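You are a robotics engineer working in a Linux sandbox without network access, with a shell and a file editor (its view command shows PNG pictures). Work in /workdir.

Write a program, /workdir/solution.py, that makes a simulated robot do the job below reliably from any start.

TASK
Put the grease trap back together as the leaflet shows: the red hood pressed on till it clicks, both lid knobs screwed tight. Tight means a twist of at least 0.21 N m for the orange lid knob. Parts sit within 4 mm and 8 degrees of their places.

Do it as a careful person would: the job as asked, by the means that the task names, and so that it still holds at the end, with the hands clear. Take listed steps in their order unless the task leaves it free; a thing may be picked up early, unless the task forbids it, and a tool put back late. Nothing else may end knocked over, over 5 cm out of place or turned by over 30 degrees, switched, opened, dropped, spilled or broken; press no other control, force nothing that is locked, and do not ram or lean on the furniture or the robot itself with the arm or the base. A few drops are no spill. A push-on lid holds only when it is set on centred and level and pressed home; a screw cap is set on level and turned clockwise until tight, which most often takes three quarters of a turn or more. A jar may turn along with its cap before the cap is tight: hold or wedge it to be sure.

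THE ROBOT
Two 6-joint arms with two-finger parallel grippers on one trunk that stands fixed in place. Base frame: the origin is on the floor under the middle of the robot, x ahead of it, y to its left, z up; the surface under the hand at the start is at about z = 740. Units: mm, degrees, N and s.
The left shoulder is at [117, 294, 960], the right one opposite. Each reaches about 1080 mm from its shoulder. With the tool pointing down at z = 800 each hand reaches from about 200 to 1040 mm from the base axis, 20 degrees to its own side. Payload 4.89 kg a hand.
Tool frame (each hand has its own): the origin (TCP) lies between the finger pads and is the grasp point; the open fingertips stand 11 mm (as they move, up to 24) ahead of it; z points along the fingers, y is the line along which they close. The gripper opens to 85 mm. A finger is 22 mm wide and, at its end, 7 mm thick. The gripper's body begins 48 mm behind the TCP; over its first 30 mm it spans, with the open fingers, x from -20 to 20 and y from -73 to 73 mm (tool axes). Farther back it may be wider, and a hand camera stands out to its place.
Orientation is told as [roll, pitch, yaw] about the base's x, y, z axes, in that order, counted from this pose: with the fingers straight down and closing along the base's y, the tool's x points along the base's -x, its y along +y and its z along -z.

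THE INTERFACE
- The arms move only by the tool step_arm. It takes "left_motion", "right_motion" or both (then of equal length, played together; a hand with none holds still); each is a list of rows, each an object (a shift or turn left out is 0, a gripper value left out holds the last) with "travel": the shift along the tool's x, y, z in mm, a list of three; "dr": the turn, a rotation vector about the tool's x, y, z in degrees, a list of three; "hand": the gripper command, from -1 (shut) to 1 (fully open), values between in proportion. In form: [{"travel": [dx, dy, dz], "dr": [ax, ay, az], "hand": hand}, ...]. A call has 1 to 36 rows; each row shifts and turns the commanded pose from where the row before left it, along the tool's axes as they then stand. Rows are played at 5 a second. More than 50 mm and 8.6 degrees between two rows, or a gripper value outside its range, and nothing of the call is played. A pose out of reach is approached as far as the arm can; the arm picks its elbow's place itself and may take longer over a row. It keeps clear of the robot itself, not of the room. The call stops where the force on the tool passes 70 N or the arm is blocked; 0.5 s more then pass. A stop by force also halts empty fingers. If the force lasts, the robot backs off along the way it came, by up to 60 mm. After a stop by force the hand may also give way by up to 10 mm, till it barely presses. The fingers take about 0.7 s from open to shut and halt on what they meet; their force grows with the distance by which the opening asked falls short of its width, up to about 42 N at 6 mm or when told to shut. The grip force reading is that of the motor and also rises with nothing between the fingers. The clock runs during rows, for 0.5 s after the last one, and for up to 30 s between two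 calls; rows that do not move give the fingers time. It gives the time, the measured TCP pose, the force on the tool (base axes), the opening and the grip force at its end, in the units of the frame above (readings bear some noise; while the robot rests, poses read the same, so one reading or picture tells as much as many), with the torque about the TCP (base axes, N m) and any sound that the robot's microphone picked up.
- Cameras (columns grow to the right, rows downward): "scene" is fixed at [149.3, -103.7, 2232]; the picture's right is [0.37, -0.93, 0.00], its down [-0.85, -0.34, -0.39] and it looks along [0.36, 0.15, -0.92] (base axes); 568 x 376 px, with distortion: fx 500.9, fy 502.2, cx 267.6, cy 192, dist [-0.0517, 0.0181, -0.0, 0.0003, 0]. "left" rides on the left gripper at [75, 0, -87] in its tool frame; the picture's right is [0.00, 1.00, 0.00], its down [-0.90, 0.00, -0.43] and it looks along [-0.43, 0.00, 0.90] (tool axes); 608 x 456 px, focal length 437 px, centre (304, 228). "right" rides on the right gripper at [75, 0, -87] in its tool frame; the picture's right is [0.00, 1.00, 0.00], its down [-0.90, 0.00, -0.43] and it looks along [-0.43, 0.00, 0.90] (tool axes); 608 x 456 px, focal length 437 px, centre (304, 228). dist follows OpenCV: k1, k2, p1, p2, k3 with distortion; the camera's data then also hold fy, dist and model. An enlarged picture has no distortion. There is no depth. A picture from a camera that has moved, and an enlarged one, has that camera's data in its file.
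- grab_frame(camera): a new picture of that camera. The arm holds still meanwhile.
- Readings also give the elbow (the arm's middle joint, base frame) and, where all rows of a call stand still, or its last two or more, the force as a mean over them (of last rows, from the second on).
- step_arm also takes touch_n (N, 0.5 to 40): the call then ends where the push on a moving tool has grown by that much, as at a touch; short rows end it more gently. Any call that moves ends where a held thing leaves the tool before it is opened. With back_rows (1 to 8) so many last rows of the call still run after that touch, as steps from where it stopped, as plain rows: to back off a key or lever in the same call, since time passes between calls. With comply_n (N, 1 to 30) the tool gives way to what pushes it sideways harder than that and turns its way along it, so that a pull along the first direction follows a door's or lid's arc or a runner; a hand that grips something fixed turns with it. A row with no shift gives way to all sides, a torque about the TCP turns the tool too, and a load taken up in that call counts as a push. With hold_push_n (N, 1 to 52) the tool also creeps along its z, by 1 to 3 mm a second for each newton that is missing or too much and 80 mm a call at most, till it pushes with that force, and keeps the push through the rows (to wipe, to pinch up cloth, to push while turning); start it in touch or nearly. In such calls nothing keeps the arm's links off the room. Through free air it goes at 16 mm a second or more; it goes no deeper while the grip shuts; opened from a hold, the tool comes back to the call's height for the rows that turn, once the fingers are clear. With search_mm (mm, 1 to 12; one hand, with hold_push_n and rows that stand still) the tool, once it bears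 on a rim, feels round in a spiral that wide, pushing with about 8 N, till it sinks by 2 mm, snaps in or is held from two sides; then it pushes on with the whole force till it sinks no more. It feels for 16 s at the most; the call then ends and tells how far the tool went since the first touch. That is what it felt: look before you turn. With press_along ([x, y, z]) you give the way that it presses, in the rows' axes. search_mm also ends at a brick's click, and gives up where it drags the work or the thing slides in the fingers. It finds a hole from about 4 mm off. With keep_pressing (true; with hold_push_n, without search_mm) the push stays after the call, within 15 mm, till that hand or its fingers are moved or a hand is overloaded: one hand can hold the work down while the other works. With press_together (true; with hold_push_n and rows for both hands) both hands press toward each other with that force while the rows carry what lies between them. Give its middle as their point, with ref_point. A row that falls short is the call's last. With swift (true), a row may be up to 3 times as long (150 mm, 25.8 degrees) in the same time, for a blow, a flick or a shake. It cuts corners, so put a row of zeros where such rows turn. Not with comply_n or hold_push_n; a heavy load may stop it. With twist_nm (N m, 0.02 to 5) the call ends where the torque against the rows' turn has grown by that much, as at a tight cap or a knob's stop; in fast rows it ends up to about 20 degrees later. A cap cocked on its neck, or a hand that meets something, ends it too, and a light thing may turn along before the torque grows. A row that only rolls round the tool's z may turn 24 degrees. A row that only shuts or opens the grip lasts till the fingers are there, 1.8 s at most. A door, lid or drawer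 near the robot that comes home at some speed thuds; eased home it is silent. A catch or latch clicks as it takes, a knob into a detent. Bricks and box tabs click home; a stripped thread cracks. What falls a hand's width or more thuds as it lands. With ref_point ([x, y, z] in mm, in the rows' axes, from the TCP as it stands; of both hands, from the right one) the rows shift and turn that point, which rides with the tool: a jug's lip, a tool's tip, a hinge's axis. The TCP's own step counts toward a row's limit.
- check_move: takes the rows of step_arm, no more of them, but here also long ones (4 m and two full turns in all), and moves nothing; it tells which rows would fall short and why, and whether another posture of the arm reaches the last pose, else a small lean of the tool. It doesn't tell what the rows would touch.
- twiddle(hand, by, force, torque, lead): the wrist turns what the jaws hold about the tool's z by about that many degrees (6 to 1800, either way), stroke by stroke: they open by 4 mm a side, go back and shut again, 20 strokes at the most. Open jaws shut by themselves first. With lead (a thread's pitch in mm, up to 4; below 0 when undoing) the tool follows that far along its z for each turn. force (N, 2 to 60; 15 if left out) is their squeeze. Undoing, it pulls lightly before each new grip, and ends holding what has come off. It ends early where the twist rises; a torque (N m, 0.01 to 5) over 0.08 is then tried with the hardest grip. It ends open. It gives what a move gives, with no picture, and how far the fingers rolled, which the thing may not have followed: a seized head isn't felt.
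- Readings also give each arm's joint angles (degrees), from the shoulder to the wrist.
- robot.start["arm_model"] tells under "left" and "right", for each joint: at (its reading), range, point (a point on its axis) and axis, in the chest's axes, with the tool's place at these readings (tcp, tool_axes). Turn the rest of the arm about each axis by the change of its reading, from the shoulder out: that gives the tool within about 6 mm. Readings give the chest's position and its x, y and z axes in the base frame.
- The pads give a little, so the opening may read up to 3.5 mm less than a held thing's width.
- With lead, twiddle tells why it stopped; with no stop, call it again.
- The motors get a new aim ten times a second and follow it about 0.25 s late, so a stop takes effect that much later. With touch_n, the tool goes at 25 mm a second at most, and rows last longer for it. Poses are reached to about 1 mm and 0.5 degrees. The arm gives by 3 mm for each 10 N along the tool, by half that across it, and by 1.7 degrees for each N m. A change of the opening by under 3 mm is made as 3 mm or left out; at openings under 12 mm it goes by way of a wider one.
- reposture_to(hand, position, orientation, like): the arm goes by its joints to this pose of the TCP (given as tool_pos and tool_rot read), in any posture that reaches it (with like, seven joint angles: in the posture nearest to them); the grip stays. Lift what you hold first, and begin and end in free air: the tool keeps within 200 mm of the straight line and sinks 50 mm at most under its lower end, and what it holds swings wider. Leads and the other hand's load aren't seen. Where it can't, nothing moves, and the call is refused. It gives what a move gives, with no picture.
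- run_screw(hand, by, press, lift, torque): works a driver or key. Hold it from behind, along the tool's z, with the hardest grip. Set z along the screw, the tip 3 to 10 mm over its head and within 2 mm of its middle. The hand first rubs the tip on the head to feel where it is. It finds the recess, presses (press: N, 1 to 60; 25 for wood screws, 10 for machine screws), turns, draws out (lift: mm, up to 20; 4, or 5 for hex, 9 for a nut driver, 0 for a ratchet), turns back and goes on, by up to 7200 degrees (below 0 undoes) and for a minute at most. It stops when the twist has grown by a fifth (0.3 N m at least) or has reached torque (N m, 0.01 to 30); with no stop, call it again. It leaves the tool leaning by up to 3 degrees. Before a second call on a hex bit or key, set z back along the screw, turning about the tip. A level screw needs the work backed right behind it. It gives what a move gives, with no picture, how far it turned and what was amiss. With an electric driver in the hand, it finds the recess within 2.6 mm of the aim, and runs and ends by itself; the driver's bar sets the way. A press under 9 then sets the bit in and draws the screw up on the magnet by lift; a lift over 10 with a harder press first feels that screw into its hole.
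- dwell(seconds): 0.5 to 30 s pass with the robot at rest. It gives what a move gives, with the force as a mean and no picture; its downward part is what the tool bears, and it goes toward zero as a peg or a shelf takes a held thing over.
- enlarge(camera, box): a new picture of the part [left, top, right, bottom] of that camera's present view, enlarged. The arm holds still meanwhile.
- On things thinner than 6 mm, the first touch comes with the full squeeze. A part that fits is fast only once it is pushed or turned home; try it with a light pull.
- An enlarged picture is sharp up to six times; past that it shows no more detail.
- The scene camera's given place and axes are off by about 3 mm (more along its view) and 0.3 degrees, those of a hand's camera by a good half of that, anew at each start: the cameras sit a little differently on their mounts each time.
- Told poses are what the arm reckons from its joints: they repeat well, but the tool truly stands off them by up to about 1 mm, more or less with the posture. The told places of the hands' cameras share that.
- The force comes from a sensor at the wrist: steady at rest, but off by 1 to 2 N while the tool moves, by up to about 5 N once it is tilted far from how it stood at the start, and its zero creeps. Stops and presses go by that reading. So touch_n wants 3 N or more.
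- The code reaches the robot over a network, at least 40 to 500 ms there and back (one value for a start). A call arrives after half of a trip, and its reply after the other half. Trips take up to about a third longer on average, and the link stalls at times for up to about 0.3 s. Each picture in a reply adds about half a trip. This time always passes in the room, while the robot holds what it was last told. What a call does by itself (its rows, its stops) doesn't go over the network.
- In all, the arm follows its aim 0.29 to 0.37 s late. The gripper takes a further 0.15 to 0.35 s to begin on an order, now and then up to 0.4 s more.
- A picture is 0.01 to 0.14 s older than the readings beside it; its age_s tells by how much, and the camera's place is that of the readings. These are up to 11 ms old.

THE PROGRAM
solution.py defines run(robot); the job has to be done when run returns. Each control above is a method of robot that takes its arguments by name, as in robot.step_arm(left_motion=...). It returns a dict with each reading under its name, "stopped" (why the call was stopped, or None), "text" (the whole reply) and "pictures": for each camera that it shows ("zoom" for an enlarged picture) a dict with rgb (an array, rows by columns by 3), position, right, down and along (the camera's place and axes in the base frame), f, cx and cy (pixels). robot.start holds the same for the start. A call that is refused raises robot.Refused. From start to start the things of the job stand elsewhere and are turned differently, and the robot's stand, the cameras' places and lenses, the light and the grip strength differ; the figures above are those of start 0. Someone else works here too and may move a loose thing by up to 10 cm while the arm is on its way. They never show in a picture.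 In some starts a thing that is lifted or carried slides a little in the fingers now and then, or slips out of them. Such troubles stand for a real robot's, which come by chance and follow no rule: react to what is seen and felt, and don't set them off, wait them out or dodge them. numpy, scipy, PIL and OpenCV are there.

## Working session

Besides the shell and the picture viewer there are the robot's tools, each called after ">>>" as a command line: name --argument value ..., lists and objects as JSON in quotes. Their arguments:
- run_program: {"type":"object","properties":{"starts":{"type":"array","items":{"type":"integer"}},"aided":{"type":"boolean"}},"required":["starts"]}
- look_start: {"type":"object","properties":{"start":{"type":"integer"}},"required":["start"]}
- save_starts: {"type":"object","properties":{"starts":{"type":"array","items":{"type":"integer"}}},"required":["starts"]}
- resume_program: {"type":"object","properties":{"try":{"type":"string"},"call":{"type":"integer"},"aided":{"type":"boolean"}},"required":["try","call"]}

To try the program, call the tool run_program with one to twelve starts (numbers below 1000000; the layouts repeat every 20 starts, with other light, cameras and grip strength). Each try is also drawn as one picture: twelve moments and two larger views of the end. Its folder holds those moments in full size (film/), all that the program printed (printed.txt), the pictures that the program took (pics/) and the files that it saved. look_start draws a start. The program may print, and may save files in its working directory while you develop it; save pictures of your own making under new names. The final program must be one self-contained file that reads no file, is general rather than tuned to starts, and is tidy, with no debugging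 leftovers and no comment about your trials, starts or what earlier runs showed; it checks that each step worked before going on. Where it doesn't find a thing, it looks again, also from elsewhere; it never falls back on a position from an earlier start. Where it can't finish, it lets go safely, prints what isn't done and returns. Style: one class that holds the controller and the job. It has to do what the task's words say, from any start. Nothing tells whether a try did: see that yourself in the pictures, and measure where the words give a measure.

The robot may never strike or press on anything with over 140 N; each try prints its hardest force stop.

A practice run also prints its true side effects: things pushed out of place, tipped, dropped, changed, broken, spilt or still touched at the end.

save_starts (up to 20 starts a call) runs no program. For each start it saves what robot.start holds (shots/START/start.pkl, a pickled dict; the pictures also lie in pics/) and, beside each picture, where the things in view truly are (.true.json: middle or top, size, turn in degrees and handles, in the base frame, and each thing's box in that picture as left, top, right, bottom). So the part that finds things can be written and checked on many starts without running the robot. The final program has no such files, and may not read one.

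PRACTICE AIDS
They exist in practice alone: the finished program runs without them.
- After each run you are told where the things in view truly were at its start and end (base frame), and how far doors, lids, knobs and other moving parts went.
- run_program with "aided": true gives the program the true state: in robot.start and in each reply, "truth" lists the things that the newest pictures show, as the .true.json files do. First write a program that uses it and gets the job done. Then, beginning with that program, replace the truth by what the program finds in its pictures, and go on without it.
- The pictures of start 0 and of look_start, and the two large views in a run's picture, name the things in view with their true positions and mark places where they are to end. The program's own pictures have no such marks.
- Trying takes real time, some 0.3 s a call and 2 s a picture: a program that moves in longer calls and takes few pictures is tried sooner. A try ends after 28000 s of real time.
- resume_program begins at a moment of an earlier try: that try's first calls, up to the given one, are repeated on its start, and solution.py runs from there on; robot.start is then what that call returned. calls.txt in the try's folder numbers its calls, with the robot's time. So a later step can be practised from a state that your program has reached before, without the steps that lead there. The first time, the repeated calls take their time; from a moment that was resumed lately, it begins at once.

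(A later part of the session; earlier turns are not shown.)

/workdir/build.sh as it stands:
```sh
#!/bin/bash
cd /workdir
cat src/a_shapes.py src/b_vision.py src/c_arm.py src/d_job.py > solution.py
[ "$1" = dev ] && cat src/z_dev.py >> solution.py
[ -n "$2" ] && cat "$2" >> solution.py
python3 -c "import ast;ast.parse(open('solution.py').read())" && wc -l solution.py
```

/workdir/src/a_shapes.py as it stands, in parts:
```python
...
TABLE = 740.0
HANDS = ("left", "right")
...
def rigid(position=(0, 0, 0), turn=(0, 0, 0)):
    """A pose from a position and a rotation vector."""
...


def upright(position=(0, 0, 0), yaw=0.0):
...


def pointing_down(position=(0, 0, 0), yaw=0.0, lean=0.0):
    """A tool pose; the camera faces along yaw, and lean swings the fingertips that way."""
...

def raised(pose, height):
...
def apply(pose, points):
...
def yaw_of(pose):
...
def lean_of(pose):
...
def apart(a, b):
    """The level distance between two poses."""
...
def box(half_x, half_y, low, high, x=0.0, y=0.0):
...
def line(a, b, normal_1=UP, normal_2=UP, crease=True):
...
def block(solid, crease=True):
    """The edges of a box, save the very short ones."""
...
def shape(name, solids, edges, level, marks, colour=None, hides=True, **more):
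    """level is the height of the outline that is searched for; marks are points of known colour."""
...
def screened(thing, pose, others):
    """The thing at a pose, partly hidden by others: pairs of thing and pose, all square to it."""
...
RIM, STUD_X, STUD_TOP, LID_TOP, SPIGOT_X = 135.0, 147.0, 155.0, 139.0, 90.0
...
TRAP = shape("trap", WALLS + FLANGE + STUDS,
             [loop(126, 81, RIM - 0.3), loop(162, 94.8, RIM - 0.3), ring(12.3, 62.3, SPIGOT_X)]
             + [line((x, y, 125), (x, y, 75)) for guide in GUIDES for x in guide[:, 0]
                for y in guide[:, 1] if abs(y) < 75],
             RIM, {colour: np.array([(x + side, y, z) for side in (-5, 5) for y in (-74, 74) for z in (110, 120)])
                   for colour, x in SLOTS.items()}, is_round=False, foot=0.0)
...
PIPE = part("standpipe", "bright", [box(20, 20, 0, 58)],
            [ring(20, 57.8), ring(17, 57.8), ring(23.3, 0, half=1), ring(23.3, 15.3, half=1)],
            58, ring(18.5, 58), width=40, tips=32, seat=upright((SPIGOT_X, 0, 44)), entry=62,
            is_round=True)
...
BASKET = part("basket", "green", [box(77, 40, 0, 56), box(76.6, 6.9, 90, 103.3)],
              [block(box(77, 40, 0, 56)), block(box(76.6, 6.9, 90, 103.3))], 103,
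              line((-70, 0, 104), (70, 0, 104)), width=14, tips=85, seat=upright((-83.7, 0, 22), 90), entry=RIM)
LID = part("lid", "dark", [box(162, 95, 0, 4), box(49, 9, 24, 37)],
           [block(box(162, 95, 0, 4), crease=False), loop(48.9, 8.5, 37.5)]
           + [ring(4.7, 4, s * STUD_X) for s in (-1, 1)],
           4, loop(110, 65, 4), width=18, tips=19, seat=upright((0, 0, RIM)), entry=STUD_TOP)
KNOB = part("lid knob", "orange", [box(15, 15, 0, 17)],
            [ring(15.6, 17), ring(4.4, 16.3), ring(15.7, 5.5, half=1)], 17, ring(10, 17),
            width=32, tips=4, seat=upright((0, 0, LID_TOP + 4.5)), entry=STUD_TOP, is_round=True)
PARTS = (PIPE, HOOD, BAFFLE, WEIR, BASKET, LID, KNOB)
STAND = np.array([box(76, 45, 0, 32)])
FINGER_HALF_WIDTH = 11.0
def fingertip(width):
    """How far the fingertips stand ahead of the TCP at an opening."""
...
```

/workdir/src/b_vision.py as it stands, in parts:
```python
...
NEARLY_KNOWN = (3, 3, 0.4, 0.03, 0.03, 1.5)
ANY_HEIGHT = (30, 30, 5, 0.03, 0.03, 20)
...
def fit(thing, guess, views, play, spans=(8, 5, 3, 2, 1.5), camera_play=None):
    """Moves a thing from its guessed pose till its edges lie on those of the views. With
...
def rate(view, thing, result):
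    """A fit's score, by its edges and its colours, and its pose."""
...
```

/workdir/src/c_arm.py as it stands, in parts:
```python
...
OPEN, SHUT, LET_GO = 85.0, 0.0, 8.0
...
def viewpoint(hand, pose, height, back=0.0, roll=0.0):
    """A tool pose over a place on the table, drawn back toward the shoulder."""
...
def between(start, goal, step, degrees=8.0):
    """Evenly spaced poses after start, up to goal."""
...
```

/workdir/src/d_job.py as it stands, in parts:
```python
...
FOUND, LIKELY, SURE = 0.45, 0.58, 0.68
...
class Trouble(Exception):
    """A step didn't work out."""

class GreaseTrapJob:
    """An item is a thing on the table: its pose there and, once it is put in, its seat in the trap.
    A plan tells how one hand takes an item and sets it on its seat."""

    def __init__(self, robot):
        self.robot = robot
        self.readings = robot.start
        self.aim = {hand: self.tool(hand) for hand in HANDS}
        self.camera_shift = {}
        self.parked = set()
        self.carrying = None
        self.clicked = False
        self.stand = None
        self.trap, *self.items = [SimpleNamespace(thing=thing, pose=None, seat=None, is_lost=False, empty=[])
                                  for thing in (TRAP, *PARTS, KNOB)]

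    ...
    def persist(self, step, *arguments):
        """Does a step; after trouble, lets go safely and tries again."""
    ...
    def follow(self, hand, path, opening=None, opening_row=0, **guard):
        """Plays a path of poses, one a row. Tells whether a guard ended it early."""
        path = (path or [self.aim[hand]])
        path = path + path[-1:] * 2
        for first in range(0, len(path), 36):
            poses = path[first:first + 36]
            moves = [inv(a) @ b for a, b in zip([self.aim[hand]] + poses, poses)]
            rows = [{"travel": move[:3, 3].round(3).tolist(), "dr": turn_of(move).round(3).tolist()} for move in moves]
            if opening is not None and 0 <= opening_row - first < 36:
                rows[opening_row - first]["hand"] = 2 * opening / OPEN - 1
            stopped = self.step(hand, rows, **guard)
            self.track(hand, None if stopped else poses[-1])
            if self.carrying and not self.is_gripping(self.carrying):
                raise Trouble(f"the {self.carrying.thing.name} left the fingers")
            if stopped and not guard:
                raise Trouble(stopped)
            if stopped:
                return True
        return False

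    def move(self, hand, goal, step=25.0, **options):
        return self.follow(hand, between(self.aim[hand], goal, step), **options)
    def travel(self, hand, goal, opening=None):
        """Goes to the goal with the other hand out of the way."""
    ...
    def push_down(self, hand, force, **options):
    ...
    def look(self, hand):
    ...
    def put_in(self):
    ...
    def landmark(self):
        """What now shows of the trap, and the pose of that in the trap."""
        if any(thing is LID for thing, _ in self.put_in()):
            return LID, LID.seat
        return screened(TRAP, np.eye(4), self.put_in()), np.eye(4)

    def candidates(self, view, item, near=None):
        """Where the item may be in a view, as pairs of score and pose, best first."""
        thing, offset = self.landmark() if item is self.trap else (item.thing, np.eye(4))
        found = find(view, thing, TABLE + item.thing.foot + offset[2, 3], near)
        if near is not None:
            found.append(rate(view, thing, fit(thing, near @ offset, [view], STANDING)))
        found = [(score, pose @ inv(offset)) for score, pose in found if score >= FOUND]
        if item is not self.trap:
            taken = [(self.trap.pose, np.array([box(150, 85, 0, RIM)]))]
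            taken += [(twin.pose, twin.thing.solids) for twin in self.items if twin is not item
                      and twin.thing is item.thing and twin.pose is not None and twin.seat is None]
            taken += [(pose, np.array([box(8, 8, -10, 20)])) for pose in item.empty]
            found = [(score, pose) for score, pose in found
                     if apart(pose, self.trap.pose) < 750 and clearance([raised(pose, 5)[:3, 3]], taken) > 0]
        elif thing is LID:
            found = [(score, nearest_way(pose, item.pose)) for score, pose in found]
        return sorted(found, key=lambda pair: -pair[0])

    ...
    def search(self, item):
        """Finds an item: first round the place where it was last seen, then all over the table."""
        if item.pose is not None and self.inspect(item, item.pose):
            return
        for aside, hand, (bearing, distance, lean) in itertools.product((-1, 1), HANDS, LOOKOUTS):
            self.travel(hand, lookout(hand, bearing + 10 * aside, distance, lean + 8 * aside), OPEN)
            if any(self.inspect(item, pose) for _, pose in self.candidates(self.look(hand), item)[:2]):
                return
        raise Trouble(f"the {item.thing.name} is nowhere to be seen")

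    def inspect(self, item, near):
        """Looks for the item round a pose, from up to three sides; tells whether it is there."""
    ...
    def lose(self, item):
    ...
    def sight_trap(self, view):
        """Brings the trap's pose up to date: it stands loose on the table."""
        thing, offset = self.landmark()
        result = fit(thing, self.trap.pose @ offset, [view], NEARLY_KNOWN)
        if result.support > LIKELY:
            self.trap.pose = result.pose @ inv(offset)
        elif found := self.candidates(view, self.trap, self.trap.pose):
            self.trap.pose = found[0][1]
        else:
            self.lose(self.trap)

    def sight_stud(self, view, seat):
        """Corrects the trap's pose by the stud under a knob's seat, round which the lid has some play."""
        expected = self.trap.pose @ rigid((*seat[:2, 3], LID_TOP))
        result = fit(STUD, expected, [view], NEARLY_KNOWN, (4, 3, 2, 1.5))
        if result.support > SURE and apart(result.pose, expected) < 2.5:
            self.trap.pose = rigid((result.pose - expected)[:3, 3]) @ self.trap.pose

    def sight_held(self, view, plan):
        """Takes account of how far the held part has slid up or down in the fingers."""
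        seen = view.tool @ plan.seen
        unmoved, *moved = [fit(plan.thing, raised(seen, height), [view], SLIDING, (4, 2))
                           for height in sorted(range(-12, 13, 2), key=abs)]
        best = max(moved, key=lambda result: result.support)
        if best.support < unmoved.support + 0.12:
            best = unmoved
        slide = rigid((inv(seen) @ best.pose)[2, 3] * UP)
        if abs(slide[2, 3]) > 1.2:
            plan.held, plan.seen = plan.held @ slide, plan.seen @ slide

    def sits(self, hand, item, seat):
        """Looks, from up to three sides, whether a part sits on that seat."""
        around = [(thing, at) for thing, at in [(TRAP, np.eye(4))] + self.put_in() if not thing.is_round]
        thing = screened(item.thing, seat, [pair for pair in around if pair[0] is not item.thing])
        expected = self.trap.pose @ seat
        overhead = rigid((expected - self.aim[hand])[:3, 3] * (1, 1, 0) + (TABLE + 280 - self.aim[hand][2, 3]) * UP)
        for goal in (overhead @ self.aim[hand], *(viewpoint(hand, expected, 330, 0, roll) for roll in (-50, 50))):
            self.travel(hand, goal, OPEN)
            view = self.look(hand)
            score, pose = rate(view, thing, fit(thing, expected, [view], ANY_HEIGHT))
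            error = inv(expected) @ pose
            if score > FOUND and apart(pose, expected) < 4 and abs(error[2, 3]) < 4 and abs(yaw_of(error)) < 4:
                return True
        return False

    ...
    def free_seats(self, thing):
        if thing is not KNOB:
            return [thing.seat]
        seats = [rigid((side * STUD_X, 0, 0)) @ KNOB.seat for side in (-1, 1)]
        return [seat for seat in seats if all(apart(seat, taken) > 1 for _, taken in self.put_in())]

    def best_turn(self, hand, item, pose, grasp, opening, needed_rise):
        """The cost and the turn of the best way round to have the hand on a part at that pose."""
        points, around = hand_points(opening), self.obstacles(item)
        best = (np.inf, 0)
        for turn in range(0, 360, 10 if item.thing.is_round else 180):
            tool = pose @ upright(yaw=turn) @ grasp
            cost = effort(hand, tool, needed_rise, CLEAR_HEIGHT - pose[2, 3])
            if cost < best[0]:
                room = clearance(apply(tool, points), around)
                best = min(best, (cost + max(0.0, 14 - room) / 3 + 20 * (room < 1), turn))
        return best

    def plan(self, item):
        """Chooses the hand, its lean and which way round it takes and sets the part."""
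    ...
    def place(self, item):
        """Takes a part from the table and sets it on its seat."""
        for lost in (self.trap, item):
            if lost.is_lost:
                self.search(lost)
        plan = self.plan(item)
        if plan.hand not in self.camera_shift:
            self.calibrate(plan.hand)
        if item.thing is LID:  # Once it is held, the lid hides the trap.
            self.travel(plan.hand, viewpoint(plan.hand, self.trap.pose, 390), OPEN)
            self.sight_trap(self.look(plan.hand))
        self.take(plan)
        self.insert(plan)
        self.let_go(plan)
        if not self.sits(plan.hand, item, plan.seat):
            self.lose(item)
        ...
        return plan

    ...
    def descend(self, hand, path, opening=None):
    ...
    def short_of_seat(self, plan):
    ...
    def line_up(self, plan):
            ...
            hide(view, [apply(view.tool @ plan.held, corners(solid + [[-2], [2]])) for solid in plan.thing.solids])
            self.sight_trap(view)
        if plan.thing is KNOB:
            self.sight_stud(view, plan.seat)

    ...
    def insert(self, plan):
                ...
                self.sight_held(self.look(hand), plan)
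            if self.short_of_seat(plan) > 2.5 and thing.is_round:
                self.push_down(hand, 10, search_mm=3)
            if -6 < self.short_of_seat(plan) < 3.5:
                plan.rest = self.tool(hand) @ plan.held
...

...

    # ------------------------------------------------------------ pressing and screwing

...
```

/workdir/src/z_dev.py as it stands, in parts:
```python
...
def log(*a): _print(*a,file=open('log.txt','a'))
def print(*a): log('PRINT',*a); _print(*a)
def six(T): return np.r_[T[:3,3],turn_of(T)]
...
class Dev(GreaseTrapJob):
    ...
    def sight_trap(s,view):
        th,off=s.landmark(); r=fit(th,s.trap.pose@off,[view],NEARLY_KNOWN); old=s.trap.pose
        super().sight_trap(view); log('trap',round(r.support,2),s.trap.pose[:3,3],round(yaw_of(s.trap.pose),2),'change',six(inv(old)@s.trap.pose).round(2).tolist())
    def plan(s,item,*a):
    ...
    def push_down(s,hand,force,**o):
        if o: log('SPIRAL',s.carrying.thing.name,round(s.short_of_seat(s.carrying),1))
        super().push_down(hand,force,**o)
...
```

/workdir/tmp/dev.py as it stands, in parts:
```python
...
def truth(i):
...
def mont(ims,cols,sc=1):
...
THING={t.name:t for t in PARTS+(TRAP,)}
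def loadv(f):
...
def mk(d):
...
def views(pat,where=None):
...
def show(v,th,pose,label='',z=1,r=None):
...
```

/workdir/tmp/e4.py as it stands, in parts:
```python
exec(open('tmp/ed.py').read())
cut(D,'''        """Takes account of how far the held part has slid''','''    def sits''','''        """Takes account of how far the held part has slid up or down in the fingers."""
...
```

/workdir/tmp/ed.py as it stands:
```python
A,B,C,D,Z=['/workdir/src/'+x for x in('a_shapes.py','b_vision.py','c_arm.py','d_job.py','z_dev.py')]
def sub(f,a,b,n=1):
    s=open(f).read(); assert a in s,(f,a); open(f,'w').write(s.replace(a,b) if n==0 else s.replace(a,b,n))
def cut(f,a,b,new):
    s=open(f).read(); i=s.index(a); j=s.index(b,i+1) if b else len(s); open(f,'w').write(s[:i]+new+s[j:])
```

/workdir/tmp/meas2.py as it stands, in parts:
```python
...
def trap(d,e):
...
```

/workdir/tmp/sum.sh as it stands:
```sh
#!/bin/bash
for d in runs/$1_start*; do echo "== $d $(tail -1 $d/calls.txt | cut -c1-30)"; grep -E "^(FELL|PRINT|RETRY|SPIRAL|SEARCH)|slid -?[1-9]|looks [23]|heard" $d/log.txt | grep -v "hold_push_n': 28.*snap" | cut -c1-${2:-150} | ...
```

```bash
cd /workdir; cat > tmp/q13.py <<'E'
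exec(open('tmp/dev.py').read())
ims=[]
for n in (41,42,43,44):
    d=loadv('runs/018_start9/v%03d.pkl'%n); T=d.truth['things'] if isinstance(d.truth,dict) else d.truth
    print(n,[t for t in T if 'basket' in t['name']]); ims.append(d.rgb[:,:,::-1])
mont(ims,2)
E
python3 tmp/q13.py; sed -n 116,121p runs/018_start9/calls.txt | cut -c1-200
```

```text
41 [{'name': 'green strainer basket', 'centre': [705.0, 465.0, 792.0], 'size': [80.0, 154.0, 104.0], 'yaw': -161.0, 'tilt': 0, 'foot_top_z': [740.0, 844.0]}]
42 [{'name': 'green strainer basket', 'centre': [789.0, 494.0, 780.0], 'size': [80.0, 154.0, 104.0], 'yaw': 19.0, 'tilt': 90, 'foot_top_z': [740.0, 820.0]}]
43 [{'name': 'green strainer basket', 'centre': [789.0, 494.0, 780.0], 'size': [80.0, 154.0, 104.0], 'yaw': 19.0, 'tilt': 90, 'foot_top_z': [740.0, 820.0]}]
44 [{'name': 'green strainer basket', 'centre': [789.0, 494.0, 780.0], 'size': [80.0, 154.0, 104.0], 'yaw': 19.0, 'tilt': 90, 'foot_top_z': [740.0, 820.0]}]
116 293.8 s step_arm
117 294.2 s grab_frame
118 296.1 s step_arm
119 297.8 s step_arm
120 299.8 s step_arm
121 301.6 s step_arm
```

View /workdir/tmp/m.png

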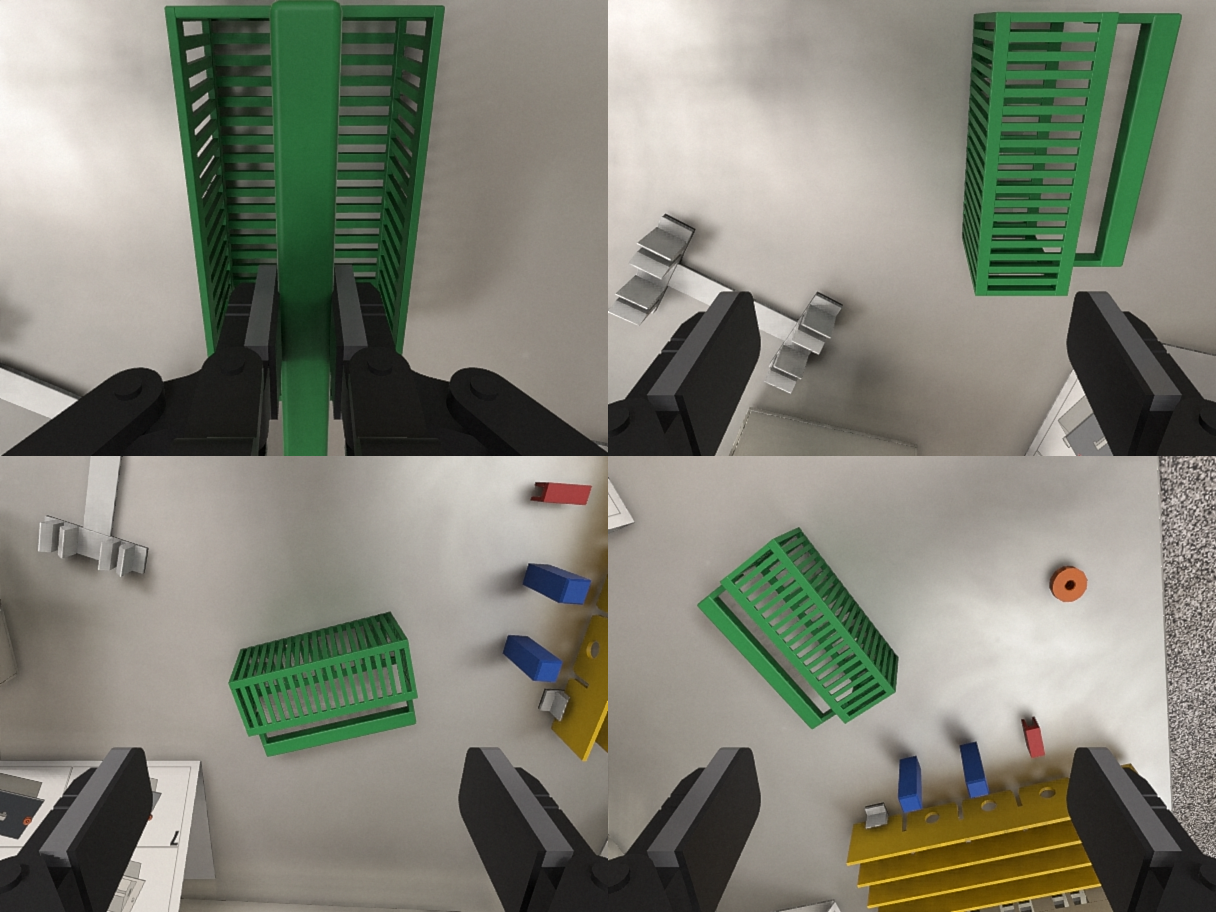

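```bash
cd /workdir; cat > tmp/q14.py <<'E'
exec(open('tmp/dev.py').read())
from multiprocessing import Pool
cv2.setNumThreads(1)
def job(r):
    out=[]
    for d in views(r,'sits'):
        todo=[n for n,p,s in d.items if s is None]; inn=[(THING[n],s) for n,p,s in d.items if s is not None]
        if 'screw_knob' in d.stack: th=KNOB; seat=min((rigid((s*STUD_X,0,LID_TOP)) for s in(-1,1)),key=lambda p:apart(d.trap@p,d.tool))
        elif todo[0]=='lid knob': th=KNOB; seat=min((rigid((s*STUD_X,0,0))@KNOB.seat for s in(-1,1)),key=lambda p:apart(d.trap@p,d.tool))
        else: th=THING[todo[0]]; seat=th.seat
        v=mk(d); around=[(t,a) for t,a in [(TRAP,np.eye(4))]+inn if not t.is_round and t is not th]
        s=screened(th,seat,around); ex=d.trap@seat
        lm,off=(LID,LID.seat) if th is KNOB else (screened(TRAP,np.eye(4),inn+[(th,seat)]),np.eye(4))
        tr=fit(lm,d.trap@off,[v],NEARLY_KNOWN)
        sc,pose=rate(v,s,fit(s,ex,[v],eval(sys.argv[2]))); e=inv(ex)@pose
        out.append((th.name+('*' if 'screw_knob' in d.stack else ''),d.file[5:],sc,e[:3,3],yaw_of(e),tr.support,norm((tr.pose-d.trap@off)[:2,3])))
    return out
if __name__=='__main__':
    R=[x for o in Pool(2).map(job,sorted(glob.glob(sys.argv[1]))) for x in o]
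    for n in sorted({x[0] for x in R}):
        X=[x for x in R if x[0]==n]; E=np.array([x[3] for x in X])
        print(n,len(X),'score',np.percentile([x[2] for x in X],(0,10,50)).round(2),'err mean',E.mean(0).round(1),'sd',E.std(0).round(1),'trap',np.percentile([x[5] for x in X],(0,10,50)).round(2),'moved',np.percentile([x[6] for x in X],(50,90,100)).round(1))
        for x in X:
            if x[2]<0.5 or norm(x[3][:2])>3 or abs(x[3][2])>3: print('    ',x[1],round(x[2],2),x[3].round(1),round(x[4],1))
E
OMP_NUM_THREADS=1 python3 tmp/q14.py 'runs/01[89]_start*' ANY_HEIGHT
```

```text
basket 19 score [0.78 0.83 0.92] err mean [-0.1  0.1  0. ] sd [0.4 0.4 0.4] trap [0.78 0.84 0.89] moved [0.5 0.7 1. ]
blue baffle 25 score [0.52 0.63 0.78] err mean [ 0.1 -0.1  1.1] sd [1.1 0.6 3.5] trap [0.81 0.85 0.88] moved [0.3 0.4 0.6]
     018_start13/v033.pkl 0.84 [-1.3 -0.3  7.5] 0.0
     018_start13/v034.pkl 0.68 [-0.8 -2.4 -6.9] 0.1
     019_start17/v033.pkl 0.79 [1.2 0.2 8.2] 0.2
     019_start19/v035.pkl 0.87 [-1.2  0.3  8.5] -0.0
     019_start25/v039.pkl 0.8 [-0.9  0.3  8.2] 0.1
     019_start25/v040.pkl 0.52 [2.8 0.4 3.3] 0.8
hood 20 score [0.83 0.85 0.88] err mean [ 0.4 -0.1 -0.5] sd [0.6 0.5 1.1] trap [0.88 0.91 0.96] moved [0.2 0.5 0.9]
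lid 19 score [0.77 0.78 0.89] err mean [ 0.2  0.1 -0.4] sd [0.4 0.5 0.3] trap [0. 0. 0.] moved [0. 0. 0.]
lid knob 39 score [0.89 0.94 0.98] err mean [-0.4  0.   0.9] sd [1.4 0.4 0.7] trap [0.51 0.59 0.68] moved [0.7 1.4 4.7]
     019_start24/v059.pkl 0.95 [-5.1  0.6  1.6] -0.0
     019_start24/v060.pkl 0.93 [-5.4  0.2 -0.1] 0.0
     019_start24/v061.pkl 0.9 [-5.2  0.7  2.4] -0.0
lid knob* 36 score [0.87 0.95 0.99] err mean [-0.   0.1  0.4] sd [0.5 0.4 0.8] trap [0.55 0.58 0.66] moved [0.9 1.4 1.7]
standpipe 20 score [0.87 0.92 0.94] err mean [ 0.6  0.1 -2.4] sd [0.5 0.4 0.6] trap [0.88 0.92 0.95] moved [0.3 0.4 0.5]
     018_start8/v023.pkl 0.96 [ 0.8  0.  -3.9] -0.0
     019_start18/v034.pkl 0.87 [ 1.1  0.4 -3.9] -0.0
yellow weir plate 20 score [0.66 0.69 0.76] err mean [ 0.2  0.  -0.6] sd [0.4 0.2 0.7] trap [0.77 0.8  0.84] moved [0.3 0.5 0.5]
```

```bash
cd /workdir; cat > tmp/q15.py <<'E'
exec(open('tmp/dev.py').read())
R=[]
for d in views('runs/019_start[12]?','sits'):
    todo=[n for n,p,s in d.items if s is None]
    if 'screw_knob' in d.stack:
        v=mk(d); r=fit(LID,d.trap@LID.seat,[v],NEARLY_KNOWN); R.append((r.support,show(v,LID,r.pose,'%s %.2f'%(d.file[9:],r.support))))
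R.sort(key=lambda x:x[0]); mont([x[1] for x in R[:2]+R[10:11]],3)
E
OMP_NUM_THREADS=1 python3 tmp/q15.py
```

```text
(no output)
```

View /workdir/tmp/m.png

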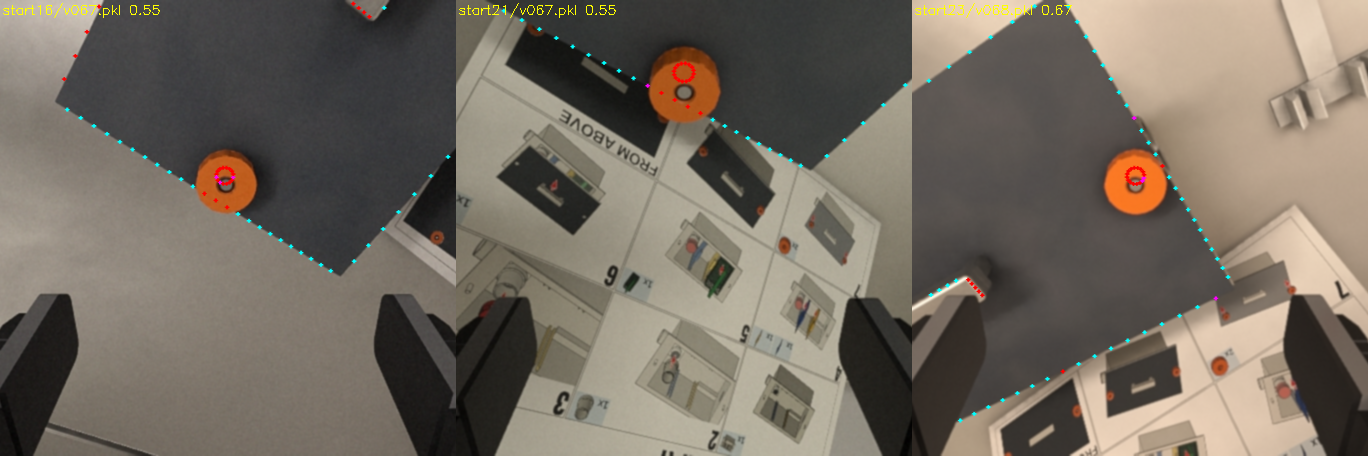

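```bash
cd /workdir; cat > tmp/e5.py <<'E'
exec(open('tmp/ed.py').read())
sub(A,'''PARTS = (PIPE''','''KNOB_SEATS = [rigid((s * STUD_X, 0, 0)) @ KNOB.seat for s in (-1, 1)]
SEATED_LID = screened(LID, LID.seat, [(KNOB, seat) for seat in KNOB_SEATS])
LYING_BODY, LYING_HANDLE = box(77, 28, 0, 80), box(76.6, 6.7, 33, 47, y=68.6)
LYING_BASKET = shape("basket", [LYING_BODY, LYING_HANDLE], [block(LYING_BODY), block(LYING_HANDLE)], 80,
                     {"green": line((-70, 68.6, 47), (70, 68.6, 47))[:, :3]}, "green", is_round=False, foot=0.0)
PARTS = (PIPE''')
sub(D,'return LID, LID.seat','return SEATED_LID, LID.seat')
sub(D,'elif thing is LID:\n            found','elif thing is SEATED_LID:\n            found')
cut(D,'''        if thing is not KNOB:
            return [thing.seat]''','''\n    def best_turn''','''        if thing is not KNOB:
            return [thing.seat]
        return [seat for seat in KNOB_SEATS if all(apart(seat, taken) > 1 for _, taken in self.put_in())]
''')
cut(D,'''        """Brings the trap's pose up''','''    def sight_stud''','''        """Brings the pose of the trap, which stands loose, up to date; tells whether it is still about there."""
        thing, offset = self.landmark()
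        result = fit(thing, self.trap.pose @ offset, [view], NEARLY_KNOWN)
        if result.support > LIKELY:
            self.trap.pose = result.pose @ inv(offset)
        return result.support > LIKELY

''')
sub(D,'''            self.sight_trap(self.look(plan.hand))
''','''            if not self.sight_trap(self.look(plan.hand)):
                self.lose(self.trap)
''')
sub(D,'''            self.sight_trap(view)
        if plan.thing is KNOB''','''            if not self.sight_trap(view):
                self.lose(self.trap)
        if plan.thing is KNOB''')
cut(D,'''        expected = self.trap.pose @ seat
        overhead''','''        return False

    # ----''','''        for roll in (0, -50, 50, 0):
            expected = self.trap.pose @ seat
            overhead = pointing_down((*expected[:2, 3], TABLE + 280), yaw_of(self.aim[hand]), lean_of(self.aim[hand]))
            self.travel(hand, viewpoint(hand, expected, 330, 0, roll) if roll else overhead, OPEN)
            view = self.look(hand)
            if item.thing is not LID and not self.sight_trap(view):
                self.search(self.trap)
                continue
            score, pose = rate(view, thing, fit(thing, self.trap.pose @ seat, [view], ANY_HEIGHT, (4, 3, 2, 1.5)))
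            error = inv(self.trap.pose @ seat) @ pose
            if score > FOUND and norm(error[:2, 3]) < 4 and -8 < error[2, 3] < 4 and abs(yaw_of(error)) < 4:
                return True
''')
sub(D,'"""Looks, from up to three sides, whether a part sits','"""Looks, from several sides if need be, whether a part sits')
sub(D,'range(-12, 13, 2)','range(-20, 15, 2)')
sub(D,'''            if self.short_of_seat(plan) > 2.5 and thing.is_round:
                self.push_down(hand, 10, search_mm=3)
''','''            for feeling in ({}, {"search_mm": 3}):
                if thing.is_round and self.short_of_seat(plan) > 2.5:
                    self.push_down(hand, 10, **feeling)
''')
cut(D,'''        self.trap, *self.items =''','''\n    def run''','''        self.trap, *self.items = [new_item(thing) for thing in (TRAP, *PARTS, KNOB)]
''')
sub(D,'''class GreaseTrapJob:
    """An item is a thing on the table: its pose there and, once it is put in, its seat in the trap.
    A plan tells how one hand takes an item and sets it on its seat."""
''','''def new_item(thing):
    """A thing on the table: its pose there, its seat in the trap once it is put in,
    and the places where the fingers found nothing."""
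    return SimpleNamespace(thing=thing, pose=None, seat=None, is_lost=False, empty=[])


class GreaseTrapJob:
    """The controller and the job. A plan tells how one hand takes an item and sets it on its seat."""
''')
sub(D,'''        if item.pose is not None and self.inspect(item, item.pose):
            return
''','''        if item.pose is not None and (self.inspect(item, item.pose) or self.stand_up(item)):
            return
''')
sub(D,'''    # ------------------------------------------------------------ pressing and''','''    # ------------------------------------------------------------ fallen parts

    def stand_up(self, item):
        """Looks whether a part has fallen over near its place, and rights it; tells whether it now stands."""
        if item.thing is not BASKET:
            return False
        fallen = new_item(LYING_BASKET)
        if not self.inspect(fallen, item.pose):
            return False
        print(f"The {item.thing.name} has fallen over.")
        self.tip_basket(item, fallen.pose)
        return self.inspect(item, item.pose)

    def tip_basket(self, item, pose):
        """Pushes the lying basket by its rim over its lower edge, till it drops onto its bottom."""
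        opening, edge, rim = 50, LYING_BODY[0] * (0, 1, 1), LYING_BODY[1] * (0, 1, 1)
        spot = pose @ upright((0, rim[1] + FINGER_HALF_WIDTH + 5, 0), 90)
        grasp = pointing_down((0, 0, rim[2] - 18 + fingertip(opening)))
        (cost, turn), hand = min((self.best_turn(hand, item, spot, grasp, opening, 60), hand) for hand in HANDS)
        if cost == np.inf:
            raise Trouble("no hand can reach the fallen basket")
        start = spot @ upright(yaw=turn) @ grasp
        self.travel(hand, raised(start, 50), opening)
        self.descend(hand, between(self.aim[hand], start, 5))
        arc = [apply(rigid(edge, (angle, 0, 0)), rim - edge) - rim + (0, -5, angle / 7) for angle in range(0, 58, 3)]
        self.follow(hand, [rigid(pose[:3, :3] @ shift) @ start for shift in arc], touch_n=8)
        self.move(hand, raised(self.aim[hand], 40), 5)
        item.pose = pose @ rigid(edge - (0, rim[2] / 2, 0))

    # ------------------------------------------------------------ pressing and''')
sub(Z,"super().sight_trap(view); log('trap'","ok=super().sight_trap(view); log('trap'")
sub(Z,"six(inv(old)@s.trap.pose).round(2).tolist())","six(inv(old)@s.trap.pose).round(2).tolist()); return ok")
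sub(Z,"        if o: log('SPIRAL'","        if s.carrying: log('SPIRAL' if o else 'PUSH'")
E
python3 tmp/e5.py; sed -i 's/FELL|/FELL|PUSH|/' tmp/sum.sh
cat > tmp/x_resume.py <<'E'
class Res(Rec):
    """takes the state from a recorded view and goes on with the job"""
    def run(s):
        d=pickle.load(open(STATE,'rb')); s.trap.pose=d['trap']
        for it,(n,p,seat) in zip(s.items,d['items']): it.pose,it.seat=p,seat
        a,b=(i.pose for i in s.items if i.thing.foot); s.stand=upright((*(a+b)[:2,3]/2,TABLE),yaw_of(a))
        s.clicked=True
        for it in [i for i in s.items if i.seat is None][:COUNT]:
            it.is_lost=LOST; s.persist(s.place,it)
EXTRA=Res
E
(echo "STATE='/workdir/runs/018_start9/v042.pkl'; COUNT=1; LOST=True"; cat tmp/x_resume.py) > tmp/x.py; ./build.sh dev tmp/x.py
```

```text
1198 solution.py
```

>>> resume_program --try "018_start9" --call 120 --aided true

```text
start 9: the program ran to its end; ended at 1464 s after 542 calls; force stops 0; side effects: none; picture: runs/020_start9/film.png
truly, at the start (base frame, mm): steel grease trap middle [726.0, 45.0, 817.0], turned -89.0 degrees; yellow weir plate middle [616.0, 313.0, 800.0], turned -104.0 degrees; blue baffle middle [603.0, 265.0, 809.0], turned -104.0 degrees; green strainer basket middle [704.0, 465.0, 792.0], turned -161.0 degrees; white standpipe middle [511.0, 437.0, 769.0], turned 132.0 degrees; grey trap lid middle [825.0, -299.0, 759.0], turned -179.0 degrees; red pipe hood middle [544.0, 5.0, 753.0], turned -119.0 degrees; orange lid knob middle [542.0, 519.0, 748.0], turned 137.0 degrees; orange lid knob middle [570.0, -299.0, 748.0], turned -99.0 degrees; baffle stand middle [609.0, 289.0, 756.0], turned -104.0 degrees; blue stacking post middle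 [670.0, 680.0, 775.0], turned -90.0 degrees; blue stacking post middle [740.0, 680.0, 775.0], turned -90.0 degrees; red clip middle [600.0, 675.0, 752.0], turned -90.0 degrees; yellow divider middle [665.0, 746.0, 776.0], turned 0.0 degrees
truly, at the end (base frame, mm): steel grease trap middle [726.0, 45.0, 817.0], turned -89.0 degrees; yellow weir plate middle [726.0, 79.0, 798.0], turned -89.0 degrees; blue baffle middle [726.0, -2.0, 807.0], turned -89.0 degrees; green strainer basket middle [724.0, 128.0, 814.0], turned -89.0 degrees; white standpipe middle [727.0, -46.0, 813.0], turned 23.0 degrees; grey trap lid middle [825.0, -299.0, 759.0], turned -179.0 degrees; red pipe hood middle [727.0, -46.0, 845.0], turned -178.0 degrees; orange lid knob middle [542.0, 519.0, 748.0], turned 137.0 degrees; orange lid knob middle [570.0, -299.0, 748.0], turned -99.0 degrees; baffle stand middle [605.0, 281.0, 756.0], turned -97.0 degrees; leaflet middle [1012.0, 157.0, 873.0], turned -86.0 degrees
The basket has fallen over.
Trouble: the basket is nowhere to be seen.
The basket has fallen over.
Trouble: the basket is nowhere to be seen.
The basket has fallen over.
Trouble: the basket is nowhere to be seen.
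The basket has fallen over.
Trouble: the basket is nowhere to be seen.
The basket has fallen over.
Trouble: the basket is nowhere to be seen.
The basket has fallen over.
Trouble: the basket is nowhere to be seen.
The basket has fallen over.
```

```bash
cd /workdir; ls; ls runs | tail -30; wc -l src/*.py; cat build.sh
```

```text
base.py
build.sh
pics
runs
shots
solution.py
src
start0
tmp
015_start0
015_start2
016_start0
017_start1
017_start10
017_start13
017_start4
017_start5
017_start6
018_start11
018_start12
018_start13
018_start14
018_start4
018_start7
018_start8
018_start9
019_start15
019_start16
019_start17
019_start18
019_start19
019_start20
019_start21
019_start22
019_start23
019_start24
019_start25
019_start3
020_start9
  249 src/a_shapes.py
  218 src/b_vision.py
   78 src/c_arm.py
  559 src/d_job.py
   83 src/z_dev.py
 1187 total
#!/bin/bash
cd /workdir
cat src/a_shapes.py src/b_vision.py src/c_arm.py src/d_job.py > solution.py
[ "$1" = dev ] && cat src/z_dev.py >> solution.py
[ -n "$2" ] && cat "$2" >> solution.py
python3 -c "import ast;ast.parse(open('solution.py').read())" && wc -l solution.py
```

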